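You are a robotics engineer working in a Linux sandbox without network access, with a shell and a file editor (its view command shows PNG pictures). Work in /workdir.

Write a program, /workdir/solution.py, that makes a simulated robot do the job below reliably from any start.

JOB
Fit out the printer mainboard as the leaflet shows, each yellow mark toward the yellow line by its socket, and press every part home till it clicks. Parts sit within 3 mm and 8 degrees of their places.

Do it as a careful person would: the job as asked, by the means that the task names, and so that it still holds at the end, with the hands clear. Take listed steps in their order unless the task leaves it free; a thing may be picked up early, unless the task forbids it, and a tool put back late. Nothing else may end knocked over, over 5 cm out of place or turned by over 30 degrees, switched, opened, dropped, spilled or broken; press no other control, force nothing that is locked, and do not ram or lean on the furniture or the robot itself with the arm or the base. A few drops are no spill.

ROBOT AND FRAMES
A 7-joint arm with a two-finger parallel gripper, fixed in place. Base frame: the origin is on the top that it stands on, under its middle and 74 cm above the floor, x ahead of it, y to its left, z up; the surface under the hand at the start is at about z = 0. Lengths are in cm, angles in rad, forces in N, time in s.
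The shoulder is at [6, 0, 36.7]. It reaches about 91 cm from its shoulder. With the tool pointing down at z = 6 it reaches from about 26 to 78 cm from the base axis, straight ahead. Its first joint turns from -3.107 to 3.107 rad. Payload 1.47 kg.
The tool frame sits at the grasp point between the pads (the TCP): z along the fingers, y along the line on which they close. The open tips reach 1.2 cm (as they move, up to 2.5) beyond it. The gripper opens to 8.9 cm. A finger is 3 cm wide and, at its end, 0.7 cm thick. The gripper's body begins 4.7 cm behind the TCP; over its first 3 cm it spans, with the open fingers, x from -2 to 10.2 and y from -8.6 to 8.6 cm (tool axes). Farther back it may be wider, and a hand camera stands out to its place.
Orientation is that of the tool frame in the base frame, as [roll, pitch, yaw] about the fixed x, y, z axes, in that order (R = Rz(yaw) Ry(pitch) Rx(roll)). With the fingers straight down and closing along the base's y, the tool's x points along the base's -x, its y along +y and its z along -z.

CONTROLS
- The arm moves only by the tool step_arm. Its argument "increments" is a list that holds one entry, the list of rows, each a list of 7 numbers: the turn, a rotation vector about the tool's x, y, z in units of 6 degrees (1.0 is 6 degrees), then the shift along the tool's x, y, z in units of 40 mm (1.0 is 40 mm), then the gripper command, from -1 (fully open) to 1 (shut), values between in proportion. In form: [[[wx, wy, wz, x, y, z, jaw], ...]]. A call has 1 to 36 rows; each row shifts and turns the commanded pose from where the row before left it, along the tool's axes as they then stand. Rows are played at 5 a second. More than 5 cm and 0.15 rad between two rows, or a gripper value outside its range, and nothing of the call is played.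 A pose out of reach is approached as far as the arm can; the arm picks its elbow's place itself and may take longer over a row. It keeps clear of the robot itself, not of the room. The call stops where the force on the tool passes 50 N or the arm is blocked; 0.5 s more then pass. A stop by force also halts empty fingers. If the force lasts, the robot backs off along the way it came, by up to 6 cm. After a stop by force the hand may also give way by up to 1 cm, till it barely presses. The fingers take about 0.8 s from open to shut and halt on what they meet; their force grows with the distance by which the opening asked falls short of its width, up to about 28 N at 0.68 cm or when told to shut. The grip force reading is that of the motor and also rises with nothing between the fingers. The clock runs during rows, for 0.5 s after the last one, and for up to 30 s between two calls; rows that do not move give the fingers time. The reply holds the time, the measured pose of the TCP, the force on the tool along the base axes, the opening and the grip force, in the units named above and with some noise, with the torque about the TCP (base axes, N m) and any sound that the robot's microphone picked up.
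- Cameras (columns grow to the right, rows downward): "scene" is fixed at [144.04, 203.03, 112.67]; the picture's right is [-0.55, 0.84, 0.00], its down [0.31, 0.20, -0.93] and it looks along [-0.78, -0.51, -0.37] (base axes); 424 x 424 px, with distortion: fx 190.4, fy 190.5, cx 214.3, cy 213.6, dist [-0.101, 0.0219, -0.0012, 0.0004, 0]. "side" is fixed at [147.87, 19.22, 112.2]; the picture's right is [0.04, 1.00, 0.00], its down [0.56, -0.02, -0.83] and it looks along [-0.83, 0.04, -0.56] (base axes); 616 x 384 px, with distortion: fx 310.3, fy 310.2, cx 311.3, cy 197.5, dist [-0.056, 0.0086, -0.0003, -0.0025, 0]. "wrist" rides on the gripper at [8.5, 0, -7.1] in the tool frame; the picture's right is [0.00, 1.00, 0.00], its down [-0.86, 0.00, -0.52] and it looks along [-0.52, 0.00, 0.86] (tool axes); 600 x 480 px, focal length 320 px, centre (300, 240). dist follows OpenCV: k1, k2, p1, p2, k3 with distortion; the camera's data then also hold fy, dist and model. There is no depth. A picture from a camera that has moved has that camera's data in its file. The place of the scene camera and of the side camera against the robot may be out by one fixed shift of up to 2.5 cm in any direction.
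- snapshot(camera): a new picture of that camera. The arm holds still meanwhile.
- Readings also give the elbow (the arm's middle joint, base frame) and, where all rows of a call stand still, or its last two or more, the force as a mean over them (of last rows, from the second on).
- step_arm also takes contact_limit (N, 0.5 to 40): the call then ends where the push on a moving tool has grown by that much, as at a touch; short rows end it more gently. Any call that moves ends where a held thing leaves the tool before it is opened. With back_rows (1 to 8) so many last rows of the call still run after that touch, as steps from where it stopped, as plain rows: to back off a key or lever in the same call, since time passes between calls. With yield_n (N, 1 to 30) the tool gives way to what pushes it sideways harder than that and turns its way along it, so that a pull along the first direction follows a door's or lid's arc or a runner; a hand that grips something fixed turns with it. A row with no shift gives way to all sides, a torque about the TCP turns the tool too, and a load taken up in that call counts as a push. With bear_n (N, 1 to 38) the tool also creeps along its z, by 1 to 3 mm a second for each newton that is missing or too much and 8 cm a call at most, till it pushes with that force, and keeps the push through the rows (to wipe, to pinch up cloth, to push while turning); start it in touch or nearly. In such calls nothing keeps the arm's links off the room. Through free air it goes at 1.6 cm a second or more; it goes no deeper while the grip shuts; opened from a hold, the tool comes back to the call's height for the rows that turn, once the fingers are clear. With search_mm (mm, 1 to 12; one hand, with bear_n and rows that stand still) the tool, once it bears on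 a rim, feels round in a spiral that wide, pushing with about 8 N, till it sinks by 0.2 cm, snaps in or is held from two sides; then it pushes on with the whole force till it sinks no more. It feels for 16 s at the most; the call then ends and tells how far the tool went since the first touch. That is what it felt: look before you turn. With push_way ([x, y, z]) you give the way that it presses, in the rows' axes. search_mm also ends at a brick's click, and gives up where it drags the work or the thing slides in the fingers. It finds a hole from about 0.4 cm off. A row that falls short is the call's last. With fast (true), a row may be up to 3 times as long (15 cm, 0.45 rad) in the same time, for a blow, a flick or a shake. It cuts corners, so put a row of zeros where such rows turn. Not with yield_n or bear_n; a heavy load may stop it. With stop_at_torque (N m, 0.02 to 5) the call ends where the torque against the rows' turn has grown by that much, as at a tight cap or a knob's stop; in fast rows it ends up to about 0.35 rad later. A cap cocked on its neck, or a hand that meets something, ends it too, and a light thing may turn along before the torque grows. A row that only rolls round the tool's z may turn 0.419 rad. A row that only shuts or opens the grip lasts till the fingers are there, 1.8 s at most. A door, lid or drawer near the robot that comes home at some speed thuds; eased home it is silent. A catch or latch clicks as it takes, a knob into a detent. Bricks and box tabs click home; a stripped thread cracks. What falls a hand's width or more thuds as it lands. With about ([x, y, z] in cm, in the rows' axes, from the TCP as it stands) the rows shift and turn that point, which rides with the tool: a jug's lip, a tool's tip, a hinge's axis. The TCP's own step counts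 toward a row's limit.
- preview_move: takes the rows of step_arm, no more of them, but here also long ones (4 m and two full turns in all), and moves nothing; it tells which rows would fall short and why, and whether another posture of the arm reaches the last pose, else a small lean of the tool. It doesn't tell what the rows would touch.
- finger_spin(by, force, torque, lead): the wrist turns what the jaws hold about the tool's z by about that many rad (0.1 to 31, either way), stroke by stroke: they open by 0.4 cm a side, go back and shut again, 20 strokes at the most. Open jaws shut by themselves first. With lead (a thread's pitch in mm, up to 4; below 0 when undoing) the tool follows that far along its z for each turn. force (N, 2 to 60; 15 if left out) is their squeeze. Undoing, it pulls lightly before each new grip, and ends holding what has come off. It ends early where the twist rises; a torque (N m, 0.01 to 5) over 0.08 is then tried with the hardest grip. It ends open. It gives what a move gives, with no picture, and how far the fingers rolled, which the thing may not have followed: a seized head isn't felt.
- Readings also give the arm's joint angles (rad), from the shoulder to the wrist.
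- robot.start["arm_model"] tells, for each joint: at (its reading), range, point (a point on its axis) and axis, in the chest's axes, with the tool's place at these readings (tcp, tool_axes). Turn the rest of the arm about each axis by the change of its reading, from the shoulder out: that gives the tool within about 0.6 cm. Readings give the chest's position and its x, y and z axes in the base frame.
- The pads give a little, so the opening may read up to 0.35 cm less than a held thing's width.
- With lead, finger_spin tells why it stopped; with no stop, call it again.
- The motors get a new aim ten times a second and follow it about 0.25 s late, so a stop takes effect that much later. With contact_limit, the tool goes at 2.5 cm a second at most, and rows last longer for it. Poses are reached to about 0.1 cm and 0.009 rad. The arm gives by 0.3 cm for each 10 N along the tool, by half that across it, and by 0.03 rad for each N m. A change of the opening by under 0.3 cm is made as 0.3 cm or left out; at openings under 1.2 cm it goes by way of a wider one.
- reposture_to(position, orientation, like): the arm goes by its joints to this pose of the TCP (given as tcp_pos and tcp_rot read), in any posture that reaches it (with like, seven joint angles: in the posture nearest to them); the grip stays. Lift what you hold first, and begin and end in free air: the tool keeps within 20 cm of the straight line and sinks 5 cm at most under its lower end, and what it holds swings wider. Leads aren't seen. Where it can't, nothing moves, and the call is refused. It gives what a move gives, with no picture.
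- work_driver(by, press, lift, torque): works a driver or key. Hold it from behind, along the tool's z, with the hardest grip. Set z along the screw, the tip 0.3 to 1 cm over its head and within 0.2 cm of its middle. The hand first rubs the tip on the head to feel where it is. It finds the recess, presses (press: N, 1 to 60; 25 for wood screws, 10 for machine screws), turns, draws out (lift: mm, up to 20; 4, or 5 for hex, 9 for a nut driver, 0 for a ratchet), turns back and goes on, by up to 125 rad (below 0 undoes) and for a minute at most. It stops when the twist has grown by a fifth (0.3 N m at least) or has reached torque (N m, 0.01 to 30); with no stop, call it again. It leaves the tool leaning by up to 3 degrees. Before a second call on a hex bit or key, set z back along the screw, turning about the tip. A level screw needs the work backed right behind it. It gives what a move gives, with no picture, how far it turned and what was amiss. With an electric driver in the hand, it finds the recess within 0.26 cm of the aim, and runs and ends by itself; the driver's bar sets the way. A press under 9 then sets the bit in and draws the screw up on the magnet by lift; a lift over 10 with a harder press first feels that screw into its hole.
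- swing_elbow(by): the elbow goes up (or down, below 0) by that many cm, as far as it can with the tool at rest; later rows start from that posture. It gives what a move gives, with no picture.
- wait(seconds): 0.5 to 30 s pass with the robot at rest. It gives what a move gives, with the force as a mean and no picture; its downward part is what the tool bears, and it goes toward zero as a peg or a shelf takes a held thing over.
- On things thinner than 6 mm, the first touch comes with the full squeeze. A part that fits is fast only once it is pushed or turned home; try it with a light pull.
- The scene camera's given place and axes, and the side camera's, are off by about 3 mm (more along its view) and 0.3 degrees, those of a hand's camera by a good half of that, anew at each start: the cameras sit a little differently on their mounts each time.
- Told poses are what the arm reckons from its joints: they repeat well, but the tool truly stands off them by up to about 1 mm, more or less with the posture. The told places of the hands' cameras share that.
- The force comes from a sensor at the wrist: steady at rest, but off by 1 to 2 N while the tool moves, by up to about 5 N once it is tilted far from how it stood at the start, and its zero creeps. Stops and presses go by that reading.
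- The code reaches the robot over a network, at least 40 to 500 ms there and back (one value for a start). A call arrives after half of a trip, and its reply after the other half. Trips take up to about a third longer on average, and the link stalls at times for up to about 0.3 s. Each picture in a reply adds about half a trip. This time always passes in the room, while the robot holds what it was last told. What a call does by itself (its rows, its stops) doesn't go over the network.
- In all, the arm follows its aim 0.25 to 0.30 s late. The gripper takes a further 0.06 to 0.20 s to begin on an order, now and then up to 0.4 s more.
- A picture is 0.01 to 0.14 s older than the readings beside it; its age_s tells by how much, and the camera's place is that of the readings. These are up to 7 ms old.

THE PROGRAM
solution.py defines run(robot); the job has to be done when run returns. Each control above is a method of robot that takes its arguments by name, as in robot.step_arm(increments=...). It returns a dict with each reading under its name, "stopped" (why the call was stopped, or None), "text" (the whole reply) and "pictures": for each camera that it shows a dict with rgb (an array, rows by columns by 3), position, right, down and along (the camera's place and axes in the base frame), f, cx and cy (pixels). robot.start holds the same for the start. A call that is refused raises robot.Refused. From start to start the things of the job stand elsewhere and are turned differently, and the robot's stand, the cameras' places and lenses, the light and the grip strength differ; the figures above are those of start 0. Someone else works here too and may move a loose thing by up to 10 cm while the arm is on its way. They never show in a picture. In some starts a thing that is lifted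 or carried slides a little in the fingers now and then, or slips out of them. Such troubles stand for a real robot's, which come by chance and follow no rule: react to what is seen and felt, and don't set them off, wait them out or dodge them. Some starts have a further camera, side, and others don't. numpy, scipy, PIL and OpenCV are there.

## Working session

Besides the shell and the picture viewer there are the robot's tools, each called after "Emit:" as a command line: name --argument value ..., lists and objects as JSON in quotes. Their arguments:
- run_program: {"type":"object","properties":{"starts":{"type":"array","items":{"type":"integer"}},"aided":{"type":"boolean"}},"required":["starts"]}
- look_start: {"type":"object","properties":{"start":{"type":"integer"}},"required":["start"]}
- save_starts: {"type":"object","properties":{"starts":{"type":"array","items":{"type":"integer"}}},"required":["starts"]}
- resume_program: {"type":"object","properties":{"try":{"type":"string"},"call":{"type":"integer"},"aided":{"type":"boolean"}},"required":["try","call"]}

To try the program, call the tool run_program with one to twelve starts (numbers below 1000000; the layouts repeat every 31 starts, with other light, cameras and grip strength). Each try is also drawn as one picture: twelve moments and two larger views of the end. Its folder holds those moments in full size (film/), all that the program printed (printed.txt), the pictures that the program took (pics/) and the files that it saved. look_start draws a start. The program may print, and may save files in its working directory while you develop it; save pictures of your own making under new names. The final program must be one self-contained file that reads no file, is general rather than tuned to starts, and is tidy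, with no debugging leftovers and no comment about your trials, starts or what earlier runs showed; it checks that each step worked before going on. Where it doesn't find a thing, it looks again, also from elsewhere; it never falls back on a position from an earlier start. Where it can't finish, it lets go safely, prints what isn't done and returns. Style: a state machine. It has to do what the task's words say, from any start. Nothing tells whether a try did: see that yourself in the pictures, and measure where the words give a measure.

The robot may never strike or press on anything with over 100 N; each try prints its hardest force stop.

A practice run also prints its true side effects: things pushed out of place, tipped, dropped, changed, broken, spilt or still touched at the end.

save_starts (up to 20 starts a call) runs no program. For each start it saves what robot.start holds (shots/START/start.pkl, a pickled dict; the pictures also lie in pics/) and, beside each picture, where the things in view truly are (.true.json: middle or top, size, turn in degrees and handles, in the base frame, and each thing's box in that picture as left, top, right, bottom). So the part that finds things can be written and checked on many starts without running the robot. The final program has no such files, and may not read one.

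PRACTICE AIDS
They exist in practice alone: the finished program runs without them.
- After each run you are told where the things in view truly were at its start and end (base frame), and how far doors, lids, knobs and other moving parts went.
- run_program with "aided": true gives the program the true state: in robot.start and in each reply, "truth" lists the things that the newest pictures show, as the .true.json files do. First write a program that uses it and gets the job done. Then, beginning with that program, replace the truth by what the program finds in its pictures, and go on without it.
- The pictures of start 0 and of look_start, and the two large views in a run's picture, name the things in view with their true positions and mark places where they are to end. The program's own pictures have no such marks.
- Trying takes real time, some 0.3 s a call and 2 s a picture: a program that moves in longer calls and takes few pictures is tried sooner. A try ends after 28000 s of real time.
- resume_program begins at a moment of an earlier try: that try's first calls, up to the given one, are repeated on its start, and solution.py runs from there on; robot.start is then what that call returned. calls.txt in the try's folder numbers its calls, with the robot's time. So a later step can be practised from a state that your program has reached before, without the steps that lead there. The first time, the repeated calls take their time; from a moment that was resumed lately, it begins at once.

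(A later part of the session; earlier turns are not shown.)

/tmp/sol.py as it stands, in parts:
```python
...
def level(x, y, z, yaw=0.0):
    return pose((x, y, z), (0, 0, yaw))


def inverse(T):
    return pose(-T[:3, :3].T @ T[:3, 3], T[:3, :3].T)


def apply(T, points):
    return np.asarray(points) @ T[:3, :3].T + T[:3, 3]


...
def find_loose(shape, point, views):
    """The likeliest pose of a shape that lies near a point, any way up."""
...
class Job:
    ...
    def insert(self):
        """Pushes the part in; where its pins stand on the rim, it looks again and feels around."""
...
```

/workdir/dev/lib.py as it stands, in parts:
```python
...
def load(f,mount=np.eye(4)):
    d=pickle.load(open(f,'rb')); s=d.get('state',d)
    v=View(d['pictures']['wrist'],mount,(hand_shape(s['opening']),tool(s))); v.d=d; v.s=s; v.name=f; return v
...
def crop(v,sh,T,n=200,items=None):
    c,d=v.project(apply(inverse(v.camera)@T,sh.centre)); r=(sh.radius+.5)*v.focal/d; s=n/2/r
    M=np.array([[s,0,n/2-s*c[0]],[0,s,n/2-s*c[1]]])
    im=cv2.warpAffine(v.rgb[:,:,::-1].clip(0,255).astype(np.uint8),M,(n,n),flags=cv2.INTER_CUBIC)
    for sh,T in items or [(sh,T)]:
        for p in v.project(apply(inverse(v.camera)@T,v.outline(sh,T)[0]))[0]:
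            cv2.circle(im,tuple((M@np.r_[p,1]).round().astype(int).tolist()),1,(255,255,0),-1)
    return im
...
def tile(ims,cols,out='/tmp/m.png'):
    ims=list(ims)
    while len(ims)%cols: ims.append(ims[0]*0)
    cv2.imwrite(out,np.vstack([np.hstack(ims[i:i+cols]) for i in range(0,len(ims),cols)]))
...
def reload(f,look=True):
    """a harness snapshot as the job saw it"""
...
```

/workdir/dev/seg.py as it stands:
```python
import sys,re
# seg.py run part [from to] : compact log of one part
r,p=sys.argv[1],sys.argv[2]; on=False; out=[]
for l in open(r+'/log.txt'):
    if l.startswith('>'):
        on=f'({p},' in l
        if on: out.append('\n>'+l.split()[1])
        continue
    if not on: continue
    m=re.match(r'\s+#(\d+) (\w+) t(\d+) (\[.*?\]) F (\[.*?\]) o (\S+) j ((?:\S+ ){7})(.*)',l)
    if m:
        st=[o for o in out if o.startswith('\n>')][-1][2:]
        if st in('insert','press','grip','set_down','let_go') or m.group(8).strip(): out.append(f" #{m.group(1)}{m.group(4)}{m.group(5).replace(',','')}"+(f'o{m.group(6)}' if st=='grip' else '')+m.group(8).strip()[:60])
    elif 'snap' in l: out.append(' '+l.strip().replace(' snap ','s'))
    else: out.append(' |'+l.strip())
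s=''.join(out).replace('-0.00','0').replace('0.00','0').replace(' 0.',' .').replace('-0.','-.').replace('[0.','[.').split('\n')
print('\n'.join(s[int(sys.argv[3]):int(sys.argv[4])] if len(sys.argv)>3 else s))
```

```bash
cd /workdir && python3 dev/seg.py runs/010_start31 7 4 14 | cut -c1-1400; python3 dev/seg.py runs/010_start59 4 4 14 | cut -c1-1200; cat > /tmp/t6.py <<'E'
import sys; sys.path.insert(0,'dev')
from lib import *
for f in ('s078','s082'):
    d=pickle.load(open(glob.glob(f'runs/010_start36/{f}*')[0],'rb'))
    for t in d['truth']:
        if 'wheel' in t['name']: print(t,apply(inverse(d['kit']),t['centre']))
E
python3 /tmp/t6.py
```

```text
>align #394s57 |kit d [-.09 -.08 .03 .01 .03 -.06] |sight e0.63 c0.72 g2.5 d [.02 0 .03 0 0 0] at [.29 .10 6.63 0 0 0] |sight e0.65 c0.68 g2.9 d [-.03 0 -.01 0 0 0] at [.94 .10 6.05 0 -.19 0] |sight e0.55 c0.68 g2.9 d [0 0 .01 0 0 0] at [.93 .10 6.02 0 -.16 0]
>insert #395[.33 .01 8.07][-.1 1.1 .3] #396[.32 .02 7.81][.3 .6 .4] #397[.33 .01 7.53][.0 .7 .1] #398[.34 -.02 7.34][.2 .6 .4] #399[.35 -.03 7.10][-.1 .6 .3] #400[.37 -.04 6.89][-.5 1.3 .2] #401[.37 -.04 6.67][.1 1.3 .1] |push -.35 click False F [.10 1.30 .10] off [-.09 -.04 .34]
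>let_go #402[.35 -.04 6.68][.2 .7 -.1] #403[.35 -.04 6.68][.4 .6 .1] #404[.43 -.03 12.96][-.1 .7 .8]
>check #405s58 |kit d [.05 .01 -.01 0 0 .01] |sight e0.46 c0.72 g1.8 d [0 -.01 .04 0 0 .01] at [.20 -.01 3.42 0 0 .01] |sight e0.63 c0.69 g1.5 d [0 0 -.02 0 0 .01] at [.20 0 3.76 0 0 .01]
>press #406[.28 -.04 12.99][.2 .2 .0] #407[.32 .02 9.96][-.1 .3 .4] #408[.33 .01 9.98][.0 .4 .3] #409[.25 .07 8.10][.2 .5 .2] #410[.31 .03 7.83][-.2 .2 .7] #411[.34 .01 7.51][.2 .3 .3] #412[.33 .02 7.48][-1.4 1.2 3.6] #413[.33 .02 7.47][-2.7 1.0 6.7] #414[.33 .02 7.46][-3.2 2.4 10.4] #415[.34 .01 7.46][-2.9 1.9 13.3] #416[.33 .02 7.40][-5.1 3.1 18.1] #417[.33 .01 7.39][-5.0 2.5 21.5] #418[.34 .01 7.38][-5.2 3.7 25.5] #419[.35 0 7.37][-5.3 3.3 28.6] #420[.35 0 7.37][-7.3 4.5 33.4] #421[.36 0 7.36][-7.2 4.3 36.7] #422[.37 0 7.35][-7.2 4.0 39.7] |push .35 click False F [-7.20 4.00 39.70] off [-.07 0 -.35] #423[.46 -.04 12.89][.1 .5 .3]
>check #424s59 |kit d [-.03 .01 .02 0 0 0] |sight e0.59 c0.78 g2.6 d [0 -.01 .02 0 0 .01] at [.20 -.01 3.40 0 0 .01] |sight e0.57 c0.67 g1.5 d [0 -.01 .02 .01 0 .01] at [.20 -.01 3.80 .01 0 .01]
>press #425[.24 -.02 13.05][.7 .8 .3] #426[.32 0 9.93][.2 .5 .6] #427[.33 0 9.96][.4 .5 .7] #428[.33 .08 8.07][.3 .6 .5] #429[.29 -.02 7.83][.2 .6 .6] #430[.31 -.01 7.50][.2 .7 .3] #431[.31 0 7.39][-1.1 1.4 3.3] #432[.05 -.02 7.43][-2.6 4.8 20.1] #433[.10 .08 7.48][.2 -1.9 6.2] #434[.09 .10 7.48][-5.0 .7 13.2] #435[.09 .10 7.48][-5.7 1.8 17.3] #436[.10 .09 7.47][-5.7 1.7 20.4] #437[.14 .07 7.43][-5.9 2.4 23.3] #438[.16 .07 7.39][-7.2 3.3 26.5] #439[-.34 .06 6.99][-.9 1.1 2.6]stopped in row 1: the force on the tool passed its limit at  |push -.01 click True F [-.90 1.10 2.60] off [.64 .06 .01] #440[-.32 -.05 12.97][.3 .5 .4]
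>check #441s60 |kit d [.16 -.13 0 .01 -.01 .14] |sight e0.91 c0.86 g3.6 d [0 0 -.02 0 0 0] at [.20 0 3.36 0 0 0] |sight e0.90 c0.87 g3.7 d [-.02 0 -.32 0 0 0] at [.18 0 3.46 0 0 0]
>next_part
>align #128s25 |kit d [-.04 .10 .01 0 0 0] |sight e0.72 c0.82 g1.3 d [0 .03 -.01 0 0 0] at [6.06 4.56 6.62 0 0 0] |sight e0.72 c0.86 g1.5 d [0 -.02 .02 0 0 0] at [6.05 4.17 6.08 .03 0 0] |sight e0.78 c0.86 g1.5 d [0 -.02 .02 0 0 0] at [6.05 4.19 6.12 .02 0 0]
>insert #129[5.98 5.12 7.88][.4 .0 -.1] #130[6.01 5.15 7.67][.2 -.3 -.2] #131[6.00 5.14 7.31][.3 -.2 -.2] #132[5.98 5.14 7.12][.2 -.3 -.3] #133[5.95 5.17 6.95][.1 .1 1.5] #134[5.95 5.16 6.95][.2 -.5 4.7] #135[5.95 5.16 6.95][.4 1.7 9.7] #136[5.95 5.15 6.95][-.1 1.8 14.2] #137[5.94 5.15 6.94][-.5 1.9 18.4] #138[5.94 5.15 6.94][-2.0 3.4 24.0] #139[5.95 5.14 6.93][-2.7 3.6 28.4] |push .10 click False F [-2.70 3.60 28.40] off [.02 -.05 -.10]
>let_go #140[6.01 5.13 6.95][.2 -.2 1.2] #141[5.99 5.15 6.94][.2 -.3 -.1] #142[5.99 5.14 12.96][.3 -.3 -.4]
>check #143s26 |kit d [.01 -.06 -.01 0 0 .03] |sight e0.66 c0.70 g1.7 d [-.01 0 .07 0 -.01 .01] at [5.99 4.60 3.45 0 -.01 .01] |sight e0.90 c0.85 g2.3 d [-.01 -.01 .20 .01 0 .01] at [5.99 4.59 3.98 .01 0 .01]
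>press #144[5.99 4.65 12.99][.3 -.4 -.4] #145[5.99 4.70 10.39][.2 -.3 -.2] #146[6.01 4.69 10.39][.2 -.2 -.4] #147[6.01 4.70 8.45][.5 -.3 -.1] #148[5.98 4.69 8.12][.1 -.2 -.1] #149[5.98 4.68 7.95][.0 .6 2.6] #150[5.98 4.68 7.94][-1.1 1.3 5.6] #151[5.98 4.69 7.93][-.9 2.7 11.9] #152[5.98 4.68 7.92][-1.0 2.3 14.1] #153[5.98 4.68 7.91][-1.6 2.4 18.5] #154[5.98 4.68 7.90][-2.8 3.9 23.7] #155[5.97 4.69 7.90][-3.7 3.9 28.2] #156[5.98 4.69 7.90][-2.7 4.6 32.3] #157[5.98 4.68 7.89][-3.5 4.9 36.8] #158[6.00 4.67 7.89][-4.0 3.7 40.2] |push .51 click False F [-4.00 3.70 40.20] off [-.03 0 -.51] #159[6.03 4.72 13.01][.3 -.3 .0]
>check #160s27 |kit d [.01 -.01 0 0 0 .01] |sight e1.00 c0.72 g1.8 d [0 -.01 .14 0 0 0] at [6.00 4.59 3.52 0 0 0] |sight e0.94 c0.73 g1.9 d [0 .01 -.11 0 0 0] at [6.00 4.61 3.67 0 0 0]
>press #161[6.02 4.71 12.97][.0 -.2 -.3] #162[6.00 4.66 10.37][.2 -.1 -.5] #163[6.02 4.66 10.41][.1 -.3 -.3] #164[5.98 4.71 8.40][-.1 .1 -.3] #165[5.99 4.69 8.21][.0 -.4 -.2] #166[5.98 4.69 7.88][.2 -.3 -.2] #167[5.97 4.72 7.69][.1 -.4 -.1] #168[5.96 4.74 7.57][.0 .1 2.5] #169[5.94 4.75 7.55][-.7 .1 6.6] #170[5.92 4.75 7.53][-1.3 .3 11.1] #171[5.99 4.72 7.46][-2.8 1.5 14.4]{'heard': 'snap'} |push .09 click True F [-2.80 1.50 14.40] off [.02 -.01 -.09] #172[6.04 4.69 12.97][.3 -.1 -.6]
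>check #173s28 |kit d [0 .02 .01 0 0 -.05] |sight e1.00 c0.74 g2.0 d [0 0 .03 0 0 0] at [6.00 4.60 3.41 0 0 0] |sight e1.00 c0.74 g2.1 d [.01 .02 -.27 -.01 0 0] at [6.01 4.62 3.51 -.01 0 0]
>next_part
{'name': 'menu wheel', 'centre': [45.1, 58.7, 0.8], 'size': [1.8, 1.8, 1.5], 'yaw': 167.0, 'tilt': 180, 'foot_top_z': [0.0, 1.5]} [ 14.633 -14.357   0.803]
{'name': 'menu wheel', 'centre': [39.7, 37.0, 2.3], 'size': [1.8, 1.8, 1.5], 'yaw': -94.0, 'tilt': 88, 'foot_top_z': [1.4, 3.2]} [-7.122 -8.828  2.267]
```

```bash
cd /workdir && grep -c "its limit" runs/00[789]_*/printed.txt; grep -h "its limit" runs/00[789]_*/printed.txt | cut -c1-260 | head; for r in 31 36; do for p in 0 6 7 8 9; do python3 dev/seg.py runs/010_start$r $p | grep "^>insert.*click True" | sed 's/#[0-9]*\[[^ ]* [^ ]* \([^ ]*\)\]\[[^ ]* [^ ]* \([^ ]*\)\]/\1:\2/g' | tail -c 330 | sed "s/^/$r $p /"; done; done
```

```text
runs/007_start7/printed.txt:2
runs/008_start28/printed.txt:1
runs/008_start3/printed.txt:0
runs/008_start5/printed.txt:0
runs/008_start6/printed.txt:0
runs/008_start8/printed.txt:0
runs/008_start9/printed.txt:0
runs/009_start0/printed.txt:0
runs/009_start2/printed.txt:0
runs/009_start28/printed.txt:0
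runs/009_start3/printed.txt:0
runs/009_start4/printed.txt:0
-1.0     [37.27, -28.88, 7.5] e [ 0.07 -0.13  2.17] F [-1.7, 1.2, 3.9] o 0.0 22.2 j3 0.164 t 164.9 stopped in row 2: the force on the tool passed its limit at  {'stops so far': '1, the hardest at 52 N'}
-1.2     [37.32, -28.89, 7.5] e [ 0.12 -0.14  2.37] F [-1.4, 1.5, 5.2] o 0.0 21.5 j3 0.159 t 167.6 stopped in row 11: the force on the tool passed its limit at {'stops so far': '2, the hardest at 55 N'}
B        [29.91, -28.71, 6.35] e [-0.13  0.07 -0.6 ] F [0.4, -0.4, -1.0] o 0.96 27.9 j3 -0.072 t 147.8 stopped in row 6: the force on the tool passed its limit at 76 N (the readings are from after the stop); the commanded pose is now the measured one {'heard':
31 0 >insert 7.34:.6 6.94:.1 6.83:2.0 6.76:5.4 6.72:7.8 6.65:11.0 6.63:12.8 6.62:16.9 6.60:19.9 6.46:19.8 6.42:24.0 6.12:19.9{'heard': 'snap'} |push -.14 click True F [-1.00 1.10 19.90] off [.02 0 .14]
31 6 >insert 7.70:.7 7.47:.4 7.30:4.3 7.26:6.8 7.23:10.9 7.20:13.7 7.12:17.4 7.09:22.3 6.92:21.3 6.82:23.2 6.70:25.2 6.66:27.6 6.45:28.2{'heard': 'snap'} |push -.20 click True F [-.90 2.00 28.20] off [.22 -.07 .17]
36 0 >insert 7.20:.3 7.00:-.1 6.78:2.1 6.73:6.5 6.70:8.8 6.66:13.4 6.65:15.6 6.53:16.8 6.48:21.1 6.41:25.1 6.13:20.3{'heard': 'snap'} |push -.12 click True F [0 -1.60 20.30] off [-.05 .04 .12]
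36 6 >insert 7.47:-.1 7.21:1.0 7.08:3.4 7.01:6.1 6.98:10.3 6.96:11.8 6.93:14.2 6.90:18.1 6.88:19.4 6.70:19.7 6.65:23.5 6.28:18.5{'heard': 'snap'} |push -.08 click True F [.70 -2.10 18.50] off [-.02 .07 .08]
36 7 >insert 7.55:.5 7.24:.2 7.08:2.9 6.97:5.2 6.92:8.7 6.89:12.2 6.80:12.3 6.73:15.2 6.68:18.6 6.35:15.0{'heard': 'snap'} |push -.09 click True F [1.10 -1.40 15.00] off [.04 .06 .09]
36 8 4.90] off [-.04 -.03 -.32] 6.99:.2 7.43:.1 7.11:.2 6.87:-.1 6.72:2.1 6.72:6.8 6.72:11.5 6.72:15.3 |push RIM click False F [-2.70 -2.80 15.30] off [-.07 -.09 -.34] 7.00:.1 7.33:.2 7.17:.1 6.87:1.0 6.74:2.8 6.68:5.8 6.61:7.6 6.52:9.8 6.45:12.7 6.16:11.5{'heard': 'snap'} |push -.21 click True F [-.30 -2.90 11.50] off [.05 .03 .21]
36 9 >insert 7.19:.4 6.95:.3 6.68:2.7 6.60:5.9 6.50:7.4 6.42:10.1 6.19:7.6{'heard': 'snap'} |push .03 click True F [.70 -1.60 7.60] off [.06 .06 -.03]
```

```bash
cd /workdir && python3 dev/seg.py runs/010_start31 8 | sed 's/ #[0-9]*s\([0-9]*\) |kit d \[[^]]*\]/ s\1/g; s/#[0-9]*\[[^ ]* [^ ]* \([^ ]*\)\]\[[^ ]* [^ ]* \([^ ]*\)\]/\1:\2/g' | cut -c1-520
```

```text
>approach |plan socket [-5.80 -4.40 3.38] close [1 0 0] tip [0 0 .26] lean 0 0 w .56 [1.00 1.00] fall 0 cost .53 s61 |sight e0.98 c0.76 g0.9 d [.10 .07 0 0 0 0] at [-21.91 1.57 2.45 0 0 1.57]
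>grip 7.71:.4o1.61 5.59:.1o1.61 5.20:.3o1.61 5.21:.3o0.56
>carry
>align s62 |sight e0.43 c0.10 g-.0 d [0 .02 -.02 0 0 0] at [-5.72 -4.37 6.56 0 0 0] |sight e0.43 c0.12 g0.1 d [0 0 0 0 0 0] at [-5.72 -5.10 5.70 -.09 0 0] |sight e1.00 c0.16 g0.1 d [0 .02 0 0 0 0] at [-5.72 -4.68 6.50 -.50 0 0]
>insert 7.01:.2 6.80:.4 6.51:.4 6.31:.4 6.22:3.8 6.21:9.6 6.21:14.4 6.21:18.5 6.21:22.2 6.20:26.2 6.20:29.8 |push .22 click False F [-3.00 1.80 29.80] off [.12 -.08 -.18]
>let_go 6.21:1.3 6.20:.3 12.98:.6
>check s63 |sight e0.59 c1.00 g1.1 d [0 0 .01 0 0 0] at [-5.80 -4.40 3.39 0 0 0] |sight e0.71 c0.99 g1.0 d [0 -.01 .03 0 0 0] at [-5.80 -4.41 3.81 0 0 0]
>press 13.00:.4 10.11:.3 10.11:.3 8.11:.8 7.92:.9 7.69:2.8 7.66:5.6 7.64:7.9 7.57:11.0 7.57:14.8 7.56:17.9 7.58:20.3 7.57:23.8 7.56:25.9 7.51:26.4 7.49:29.2 7.47:32.4 7.40:32.2 7.26:30.1 |push .12 click False F [9.20 -2.10 30.10] off [1.21 .40 -.12] 12.97:.3
>check s64 |sight e0.32 c0 g-1.8 d [0 0 .04 0 0 0] at [-5.80 -4.40 3.42 0 0 0] |sight e0.09 c0 g-1.9 d [0 0 .01 0 0 0] at [-5.80 -4.40 3.79 0 0 0]
>locate s65 |loose n1 e0.98 c0.97 g2.9 [-7.09 -3.82 2.59] z [-.96 -.06 -.27] x [.26 .10 -.96] s66 s67 s68 |loose n3 e0.85 c0.90 g7.9 [-7.12 -3.77 2.82] z [-1.00 -.04 -.04] x [.04 -.02 -1.00]
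>approach |plan flat [-16.32 -1.81 1.68] close [0 1 0] tip [-.41 0 1.56] lean -20 -22 w 1.90 [1.00 1.00] fall 0 cost 2.39
>grip 8.10:.5o2.88 5.89:.4o2.88 5.53:.2o2.88 5.54:.4o1.83
>carry
>align
>set_down 5.23:1.0 4.48:1.2stopped in row 8: the force on the tool changed by as much a
>let_go 4.48:.8 4.48:.5 12.97:.8
>locate s69 |loose n1 e1.00 c0.96 g2.8 [-15.84 -2.03 1.25] z [.84 -.49 -.24] x [-.27 0 -.96] s70 s71 s72 |loose n3 e0.95 c0.95 g8.3 [-15.82 -1.97 1.65] z [.86 -.49 -.13] x [-.11 .08 -.99]
>approach |plan flat [-16.47 -1.60 1.68] close [0 1 0] tip [.01 0 .65] lean 0 -8 w 1.90 [1.00 1.00] fall 0 cost 1.36
>grip 6.72:.5o2.88 4.49:.1o2.88 4.21:.8o2.88 4.17:.9o1.92
>carry
>align
>set_down 5.06:.6 4.25:2.5
>let_go 4.25:2.8 4.20:.6 12.92:.1
>locate s73 |loose n1 e1.00 c0.96 g2.8 [-16.19 -1.66 1.81] z [.82 -.45 .35] x [-.33 .12 .93] s74 s75 s76 |loose n3 e0.97 c0.95 g8.3 [-16.15 -1.66 1.63] z [.88 -.47 -.13] x [-.10 .07 -.99]
>approach |plan flat [-16.32 -1.81 1.68] close [0 1 0] tip [.01 0 .65] lean -0 -8 w 1.90 [1.00 1.00] fall 0 cost 1.38
>grip 6.67:1.0o2.94 4.51:.2o2.94 4.11:.4o2.94 4.14:.3o1.92
>carry
>align
>set_down 5.08:.7 4.22:.5stopped in row 8: the force on the tool changed by as much a
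>let_go 4.22:.7 4.21:.3 13.06:.4
>locate s77 |loose n1 e1.00 c0.96 g2.8 [-16.02 -1.91 1.34] z [.84 -.47 -.27] x [-.28 .06 -.96] s78 s79 s80 |loose n3 e0.97 c0.94 g8.3 [-15.98 -1.86 1.67] z [.87 -.48 -.10] x [-.09 .05 -.99]
>approach |plan foam [-21.83 1.47 2.45] close [0 1 0] tip [-1.05 0 .04] lean 58 -38 w 1.90 [1.00 1.00] fall .01 cost 4.19
>grip 6.57:.4o2.94 4.53:.1o2.94 4.17:-.1o2.94 4.14:.1o1.92
>carry
>align s81 |sight e0.52 c0.20 g0.4 d [-.01 0 -.06 0 0 0] at [-21.91 1.35 6.43 0 0 1.57] |sight e0.46 c0.23 g0.6 d [0 0 0 0 0 0] at [-21.91 2.29 6.29 .09 -.08 1.57] |sight e0.11 c0.24 g0.6 d [0 0 0 0 0 0] at [-21.91 1.84 6.62 -.15 .15 1.56]
>insert 5.59:.3 5.29:-.2 5.13:2.3 4.87:.8 4.72:.8 4.63:4.5 |push .08 click False F [1.00 2.00 4.50] off [-.02 .16 -.08]
>let_go 4.63:.7 4.62:.3 12.94:.5
>locate s82 |loose n1 e0.70 c0.82 g1.7 [-21.54 1.31 3.31] z [.04 .12 -.99] x [.03 .99 .12] s83 s84 s85 |loose n3 e0.65 c0.60 g3.2 [-21.84 1.57 3.59] z [.02 -.02 -1.00] x [-.02 1.00 -.02]
>approach |plan flat [-16.19 -3.32 2.35] close [-1  0  0] tip [0 .65 1.13] lean -29 60 w .56 [1.00 1.00] fall 0 cost 2.87
>grip 7.53:.4o1.52 5.46:.3o1.52 5.04:.6o1.52 5.03:.6o0.56
>carry
>align
>set_down 5.04:.2 4.41:.9stopped in row 8: the force on the tool changed by as much a
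>let_go 4.41:.6 4.40:.3 13.02:.2
>locate s86 |loose n1 e1.00 c0.80 g1.2 [-15.44 -2.26 1.80] z [-.45 -.88 -.10] x [.74 -.44 .50] s87 s88 s89 |loose n3 e0.78 c0.76 g3.3 [-15.60 -2.33 2.30] z [-.49 -.87 .03] x [.87 -.49 .01]
>approach |plan foam [-21.83 1.47 2.45] close [-1  0  0] tip [0 -.60 .48] lean 58 -30 w .56 [1.00 1.00] fall 0 cost 2.90
>grip 6.78:.9o1.55 4.61:.7o1.55 4.24:.5o1.55 4.24:.3o0.56
>carry
>align s90 |sight e0.83 c0.21 g-.1 d [0 -.01 -.04 0 0 0] at [-21.90 1.57 6.59 0 0 1.57]
>insert 6.13:.2 5.92:.3 5.64:1.6 5.60:4.7 |push RIM click False F [.90 .90 4.70] off [-.32 .02 -.33] s91 |sight e0.14 c0.16 g0.0 d [0 -.01 0 0 0 0] at [-21.94 1.45 2.99 0 0 1.57] |sight e0.80 c0.30 g0.3 d [0 0 0 0 0 0] at [-22.87 1.45 2.79 -.06 -.06 1.57] |sight e0.80 c0.29 g0.3 d [0 .01 0 0 0 0] at [-22.81 1.45 2.79 -.06 -.07 1.57] 5.84:.2 6.03:.4 5.80:.2 5.55:-.6 5.52:3.8 |push RIM click False F [-2.20 1.30 3.80] off [-.27 0 -.41] 5.80:.5 6.03:.5 5.81:.1 5.49:.9 5.49:3.7 |push RIM click False F [-2.00 1.00 3.70] 
>let_go 4.92:.9 4.91:.2 13.04:.2
>locate s94 |loose n1 e0.76 c0.71 g1.1 [-17.09 1.74 1.84] z [.14 -.31 -.94] x [.14 .95 -.29] s95 s96 s97 |loose n3 e0.86 c0.71 g3.2 [-17.72 1.64 2.36] z [1.00 .02 -.01] x [-.02 1.00 0]
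>approach |plan foam [-21.83 1.47 2.45] close [1 0 0] tip [0 1.73 .45] lean 61 -30 w .56 [1.00 1.00] fall 0 cost 4.80
>grip 7.81:.5o1.55 5.69:.4o1.55 5.59:6.3o1.55 5.59:6.0o0.0 5.60:.5o0.99
>locate s98 |loose n1 e0.71 c0.63 g0.9 [-17.58 1.44 1.97] z [.25 .12 -.96] x [.10 .98 .15] s99 s100 s101 |loose n3 e0.86 c0.74 g3.4 [-17.71 1.67 2.35] z [1.00 -.06 .01] x [.06 1.00 0]
>approach |plan flat [-16.32 -2.81 2.35] close [1 0 0] tip [0 .21 .45] lean -1 -0 w .56 [1.00 1.00] fall 0 cost .79
>grip 7.55:.4o1.52 5.49:1.0o1.52 5.01:.6o1.52 5.04:.6o0.56
>carry
>align
>set_down 5.82:.1 5.06:2.4
>let_go 5.06:1.2 5.05:.3 13.00:.5
>locate s102 |loose n1 e0.69 c0.58 g0.8 [-15.85 -3.10 1.80] z [.35 .12 -.93] x [.45 .85 .28] s103 s104 s105 |loose n3 e0.82 c0.77 g3.4 [-16.09 -2.91 2.35] z [.87 -.50 -.03] x [-.50 -.87 .01]
>approach
>finish
```

```bash
cd /workdir && cat > /tmp/t3.py <<'E'
import sys; sys.path.insert(0,'dev')
from lib import *
ims=[]
for fs,c in [(('070','071','072'),(-15.82,-1.97,1.65)),(('087','088','089'),(-15.6,-2.33,2.3)),(('083','084','085'),(-21.84,1.57,3.3))]:
    V=[reload(glob.glob(f'runs/010_start31/s{f}*')[0]) for f in fs]; sh=V[0].kind.shape
    s=find_loose(sh,apply(V[-1].kit,c),V)
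    print([(t['tilt'],t['foot_top_z'],t['size']) for t in V[0].d['truth'] if t['name']=='blue fuse'])
    for v in V: ims+=[crop(v,sh,s.place,240,items=[(sh,level(0,0,-100))]),crop(v,sh,s.place,240)]
tile(ims,6)
E
python3 /tmp/t3.py; sed -n 1,30p dev/ba2.py | cut -c1-200
```

```text
[(88, [1.4, 2.0], [0.6, 1.9, 1.9])]
[(88, [1.3, 3.3], [0.6, 1.9, 1.9])]
[(0, [1.9, 3.8], [0.6, 1.9, 1.9])]
import sys; sys.path.insert(0,'dev')
from ba import *
from crops import look,best
P0,m0=pickle.load(open('dev/ba7.pkl','rb'))
class D(dict):
    def __call__(s,k,v): return s.setdefault(k,v)
def parts(p):
    p=p if isinstance(p,D) else D(p)
    zf=p('zf',2.3); zb=p('zb',.41)
    foam=lambda n,a,b: box('foam',0,0,p(n+'fx',a),p(n+'fy',b),1.4-zf,0)
    M={}
    M['dr']=[foam('dr',2.3,2.8),box('white',0,0,p('drx',1.5),p('dry',2.0),zb-.16,zb),box('yellow',0,p('dryy',-.7),p('dryw',.8),p('dryl',.4),zb,p('dryz',.5)),box('sink',0,p('drsy',.2),p('drsw',.9),p('d
    M['re']=[foam('re',2.1,2.3),box('orange',0,0,p('rex',1.55),p('rey',1.9),0,p('rez',1.7))]
    for c in('red','sky'): M[c]=[foam('fu',2.4,2.4),box(c,0,0,p('fux',.45),p('fuy',1.8),0,p('fuz',1.2)),box(c,0,0,p('fucx',.55),p('fucy',1.9),p['fuz'],p('fucz',1.5))]
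    z=p('plz',1.8)
    M['pl']=[foam('pl',2.4,2.4),box('green',0,0,p('plx',1.2),p('ply',1.5),0,z),box('yellow',p('plyx',-.42),0,p('plyw',.3),p('plyl',1.3),z,z+.02)]+[disc('steel',p('plsx',.12),s*p('plsy',.37),p('plsd',.
    M['cp']=[foam('cp',4.8,2.6),box('purple',p('cpx0',0),0,p('cpx',4.6),p('cpy',1.8),zb-.16,zb),box('black',p('cpcx',.5),0,p('cpcl',2.),p('cpcw',1.2),zb,p('cpz',1.3)),box('steel',p('cpux',-1.95),0,p('
    M['ra']=[foam('ra',2.5,2.4),box('teal',p('rax0',0),0,p('rax',2.8),p('ray',1.6),zb-.16,zb),box('steel',p('racx',-.4),0,p('racl',1.5),p('racw',1.),zb,p('raz',1.1)),box('yellow',p('rayx',1.05),0,p('r
    M['sc']=[foam('sc',2.5,3.1),box('navy',0,p('scy0',0),p('scx',5.4),p('scy',3.),zb-.16,zb),box('black',0,p('sccy',.25),p('sccl',5.),p('sccw',2.1),zb,p('scz',1.1)),box('yellow',0,p('scyy',-1.25),p('s
    L=[('dr',16,8.5,0),('dr',21.8,8.5,0),('dr',27.6,8.5,90),('dr',21.8,1.5,-90),('dr',27.6,1.5,0),('re',-21.8,8.5,0),('red',-21.8,-5.5,0),('sky',-21.8,1.5,90),('cp',-16,5.5,90),('ra',16,1.5,0),('pl',-
    out=[(M[n],pose((x,y,zf),(0,0,np.radians(a)))) for n,x,y,a in L]
    out.append(([disc('black',0,0,p('wd',1.8),0,p('wz',1.5)),disc('steel',0,0,p('wc',1.3),p['wz'],p['wz']+.02)],pose((p('wx',17.2),p('wy',-11.8),0))))
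    Pb={k:v+(p('dz',0) if k.endswith('z') else 0) for k,v in P0.items()}
    return out+[(board(Pb)[0][0]+[box('table',0,0,200,200,-1,0)],np.eye(4))]
if __name__=='__main__':
    P=D(); parts(P); V=load('runs/006_start7')
    P,m,dv,views=ba(V,parts,P,[6,4,3,2,2],mount=m0,spacing=.2)
    print(P); print(dv.std(0).round(4),abs(dv).max(0).round(3))
    n=[v['name'] for v in V]
    cv2.imwrite('/tmp/m.png',np.vstack([draw(views[n.index(k)],2)[:650] for k in ('180_17_5','180_-18_5')]))
```

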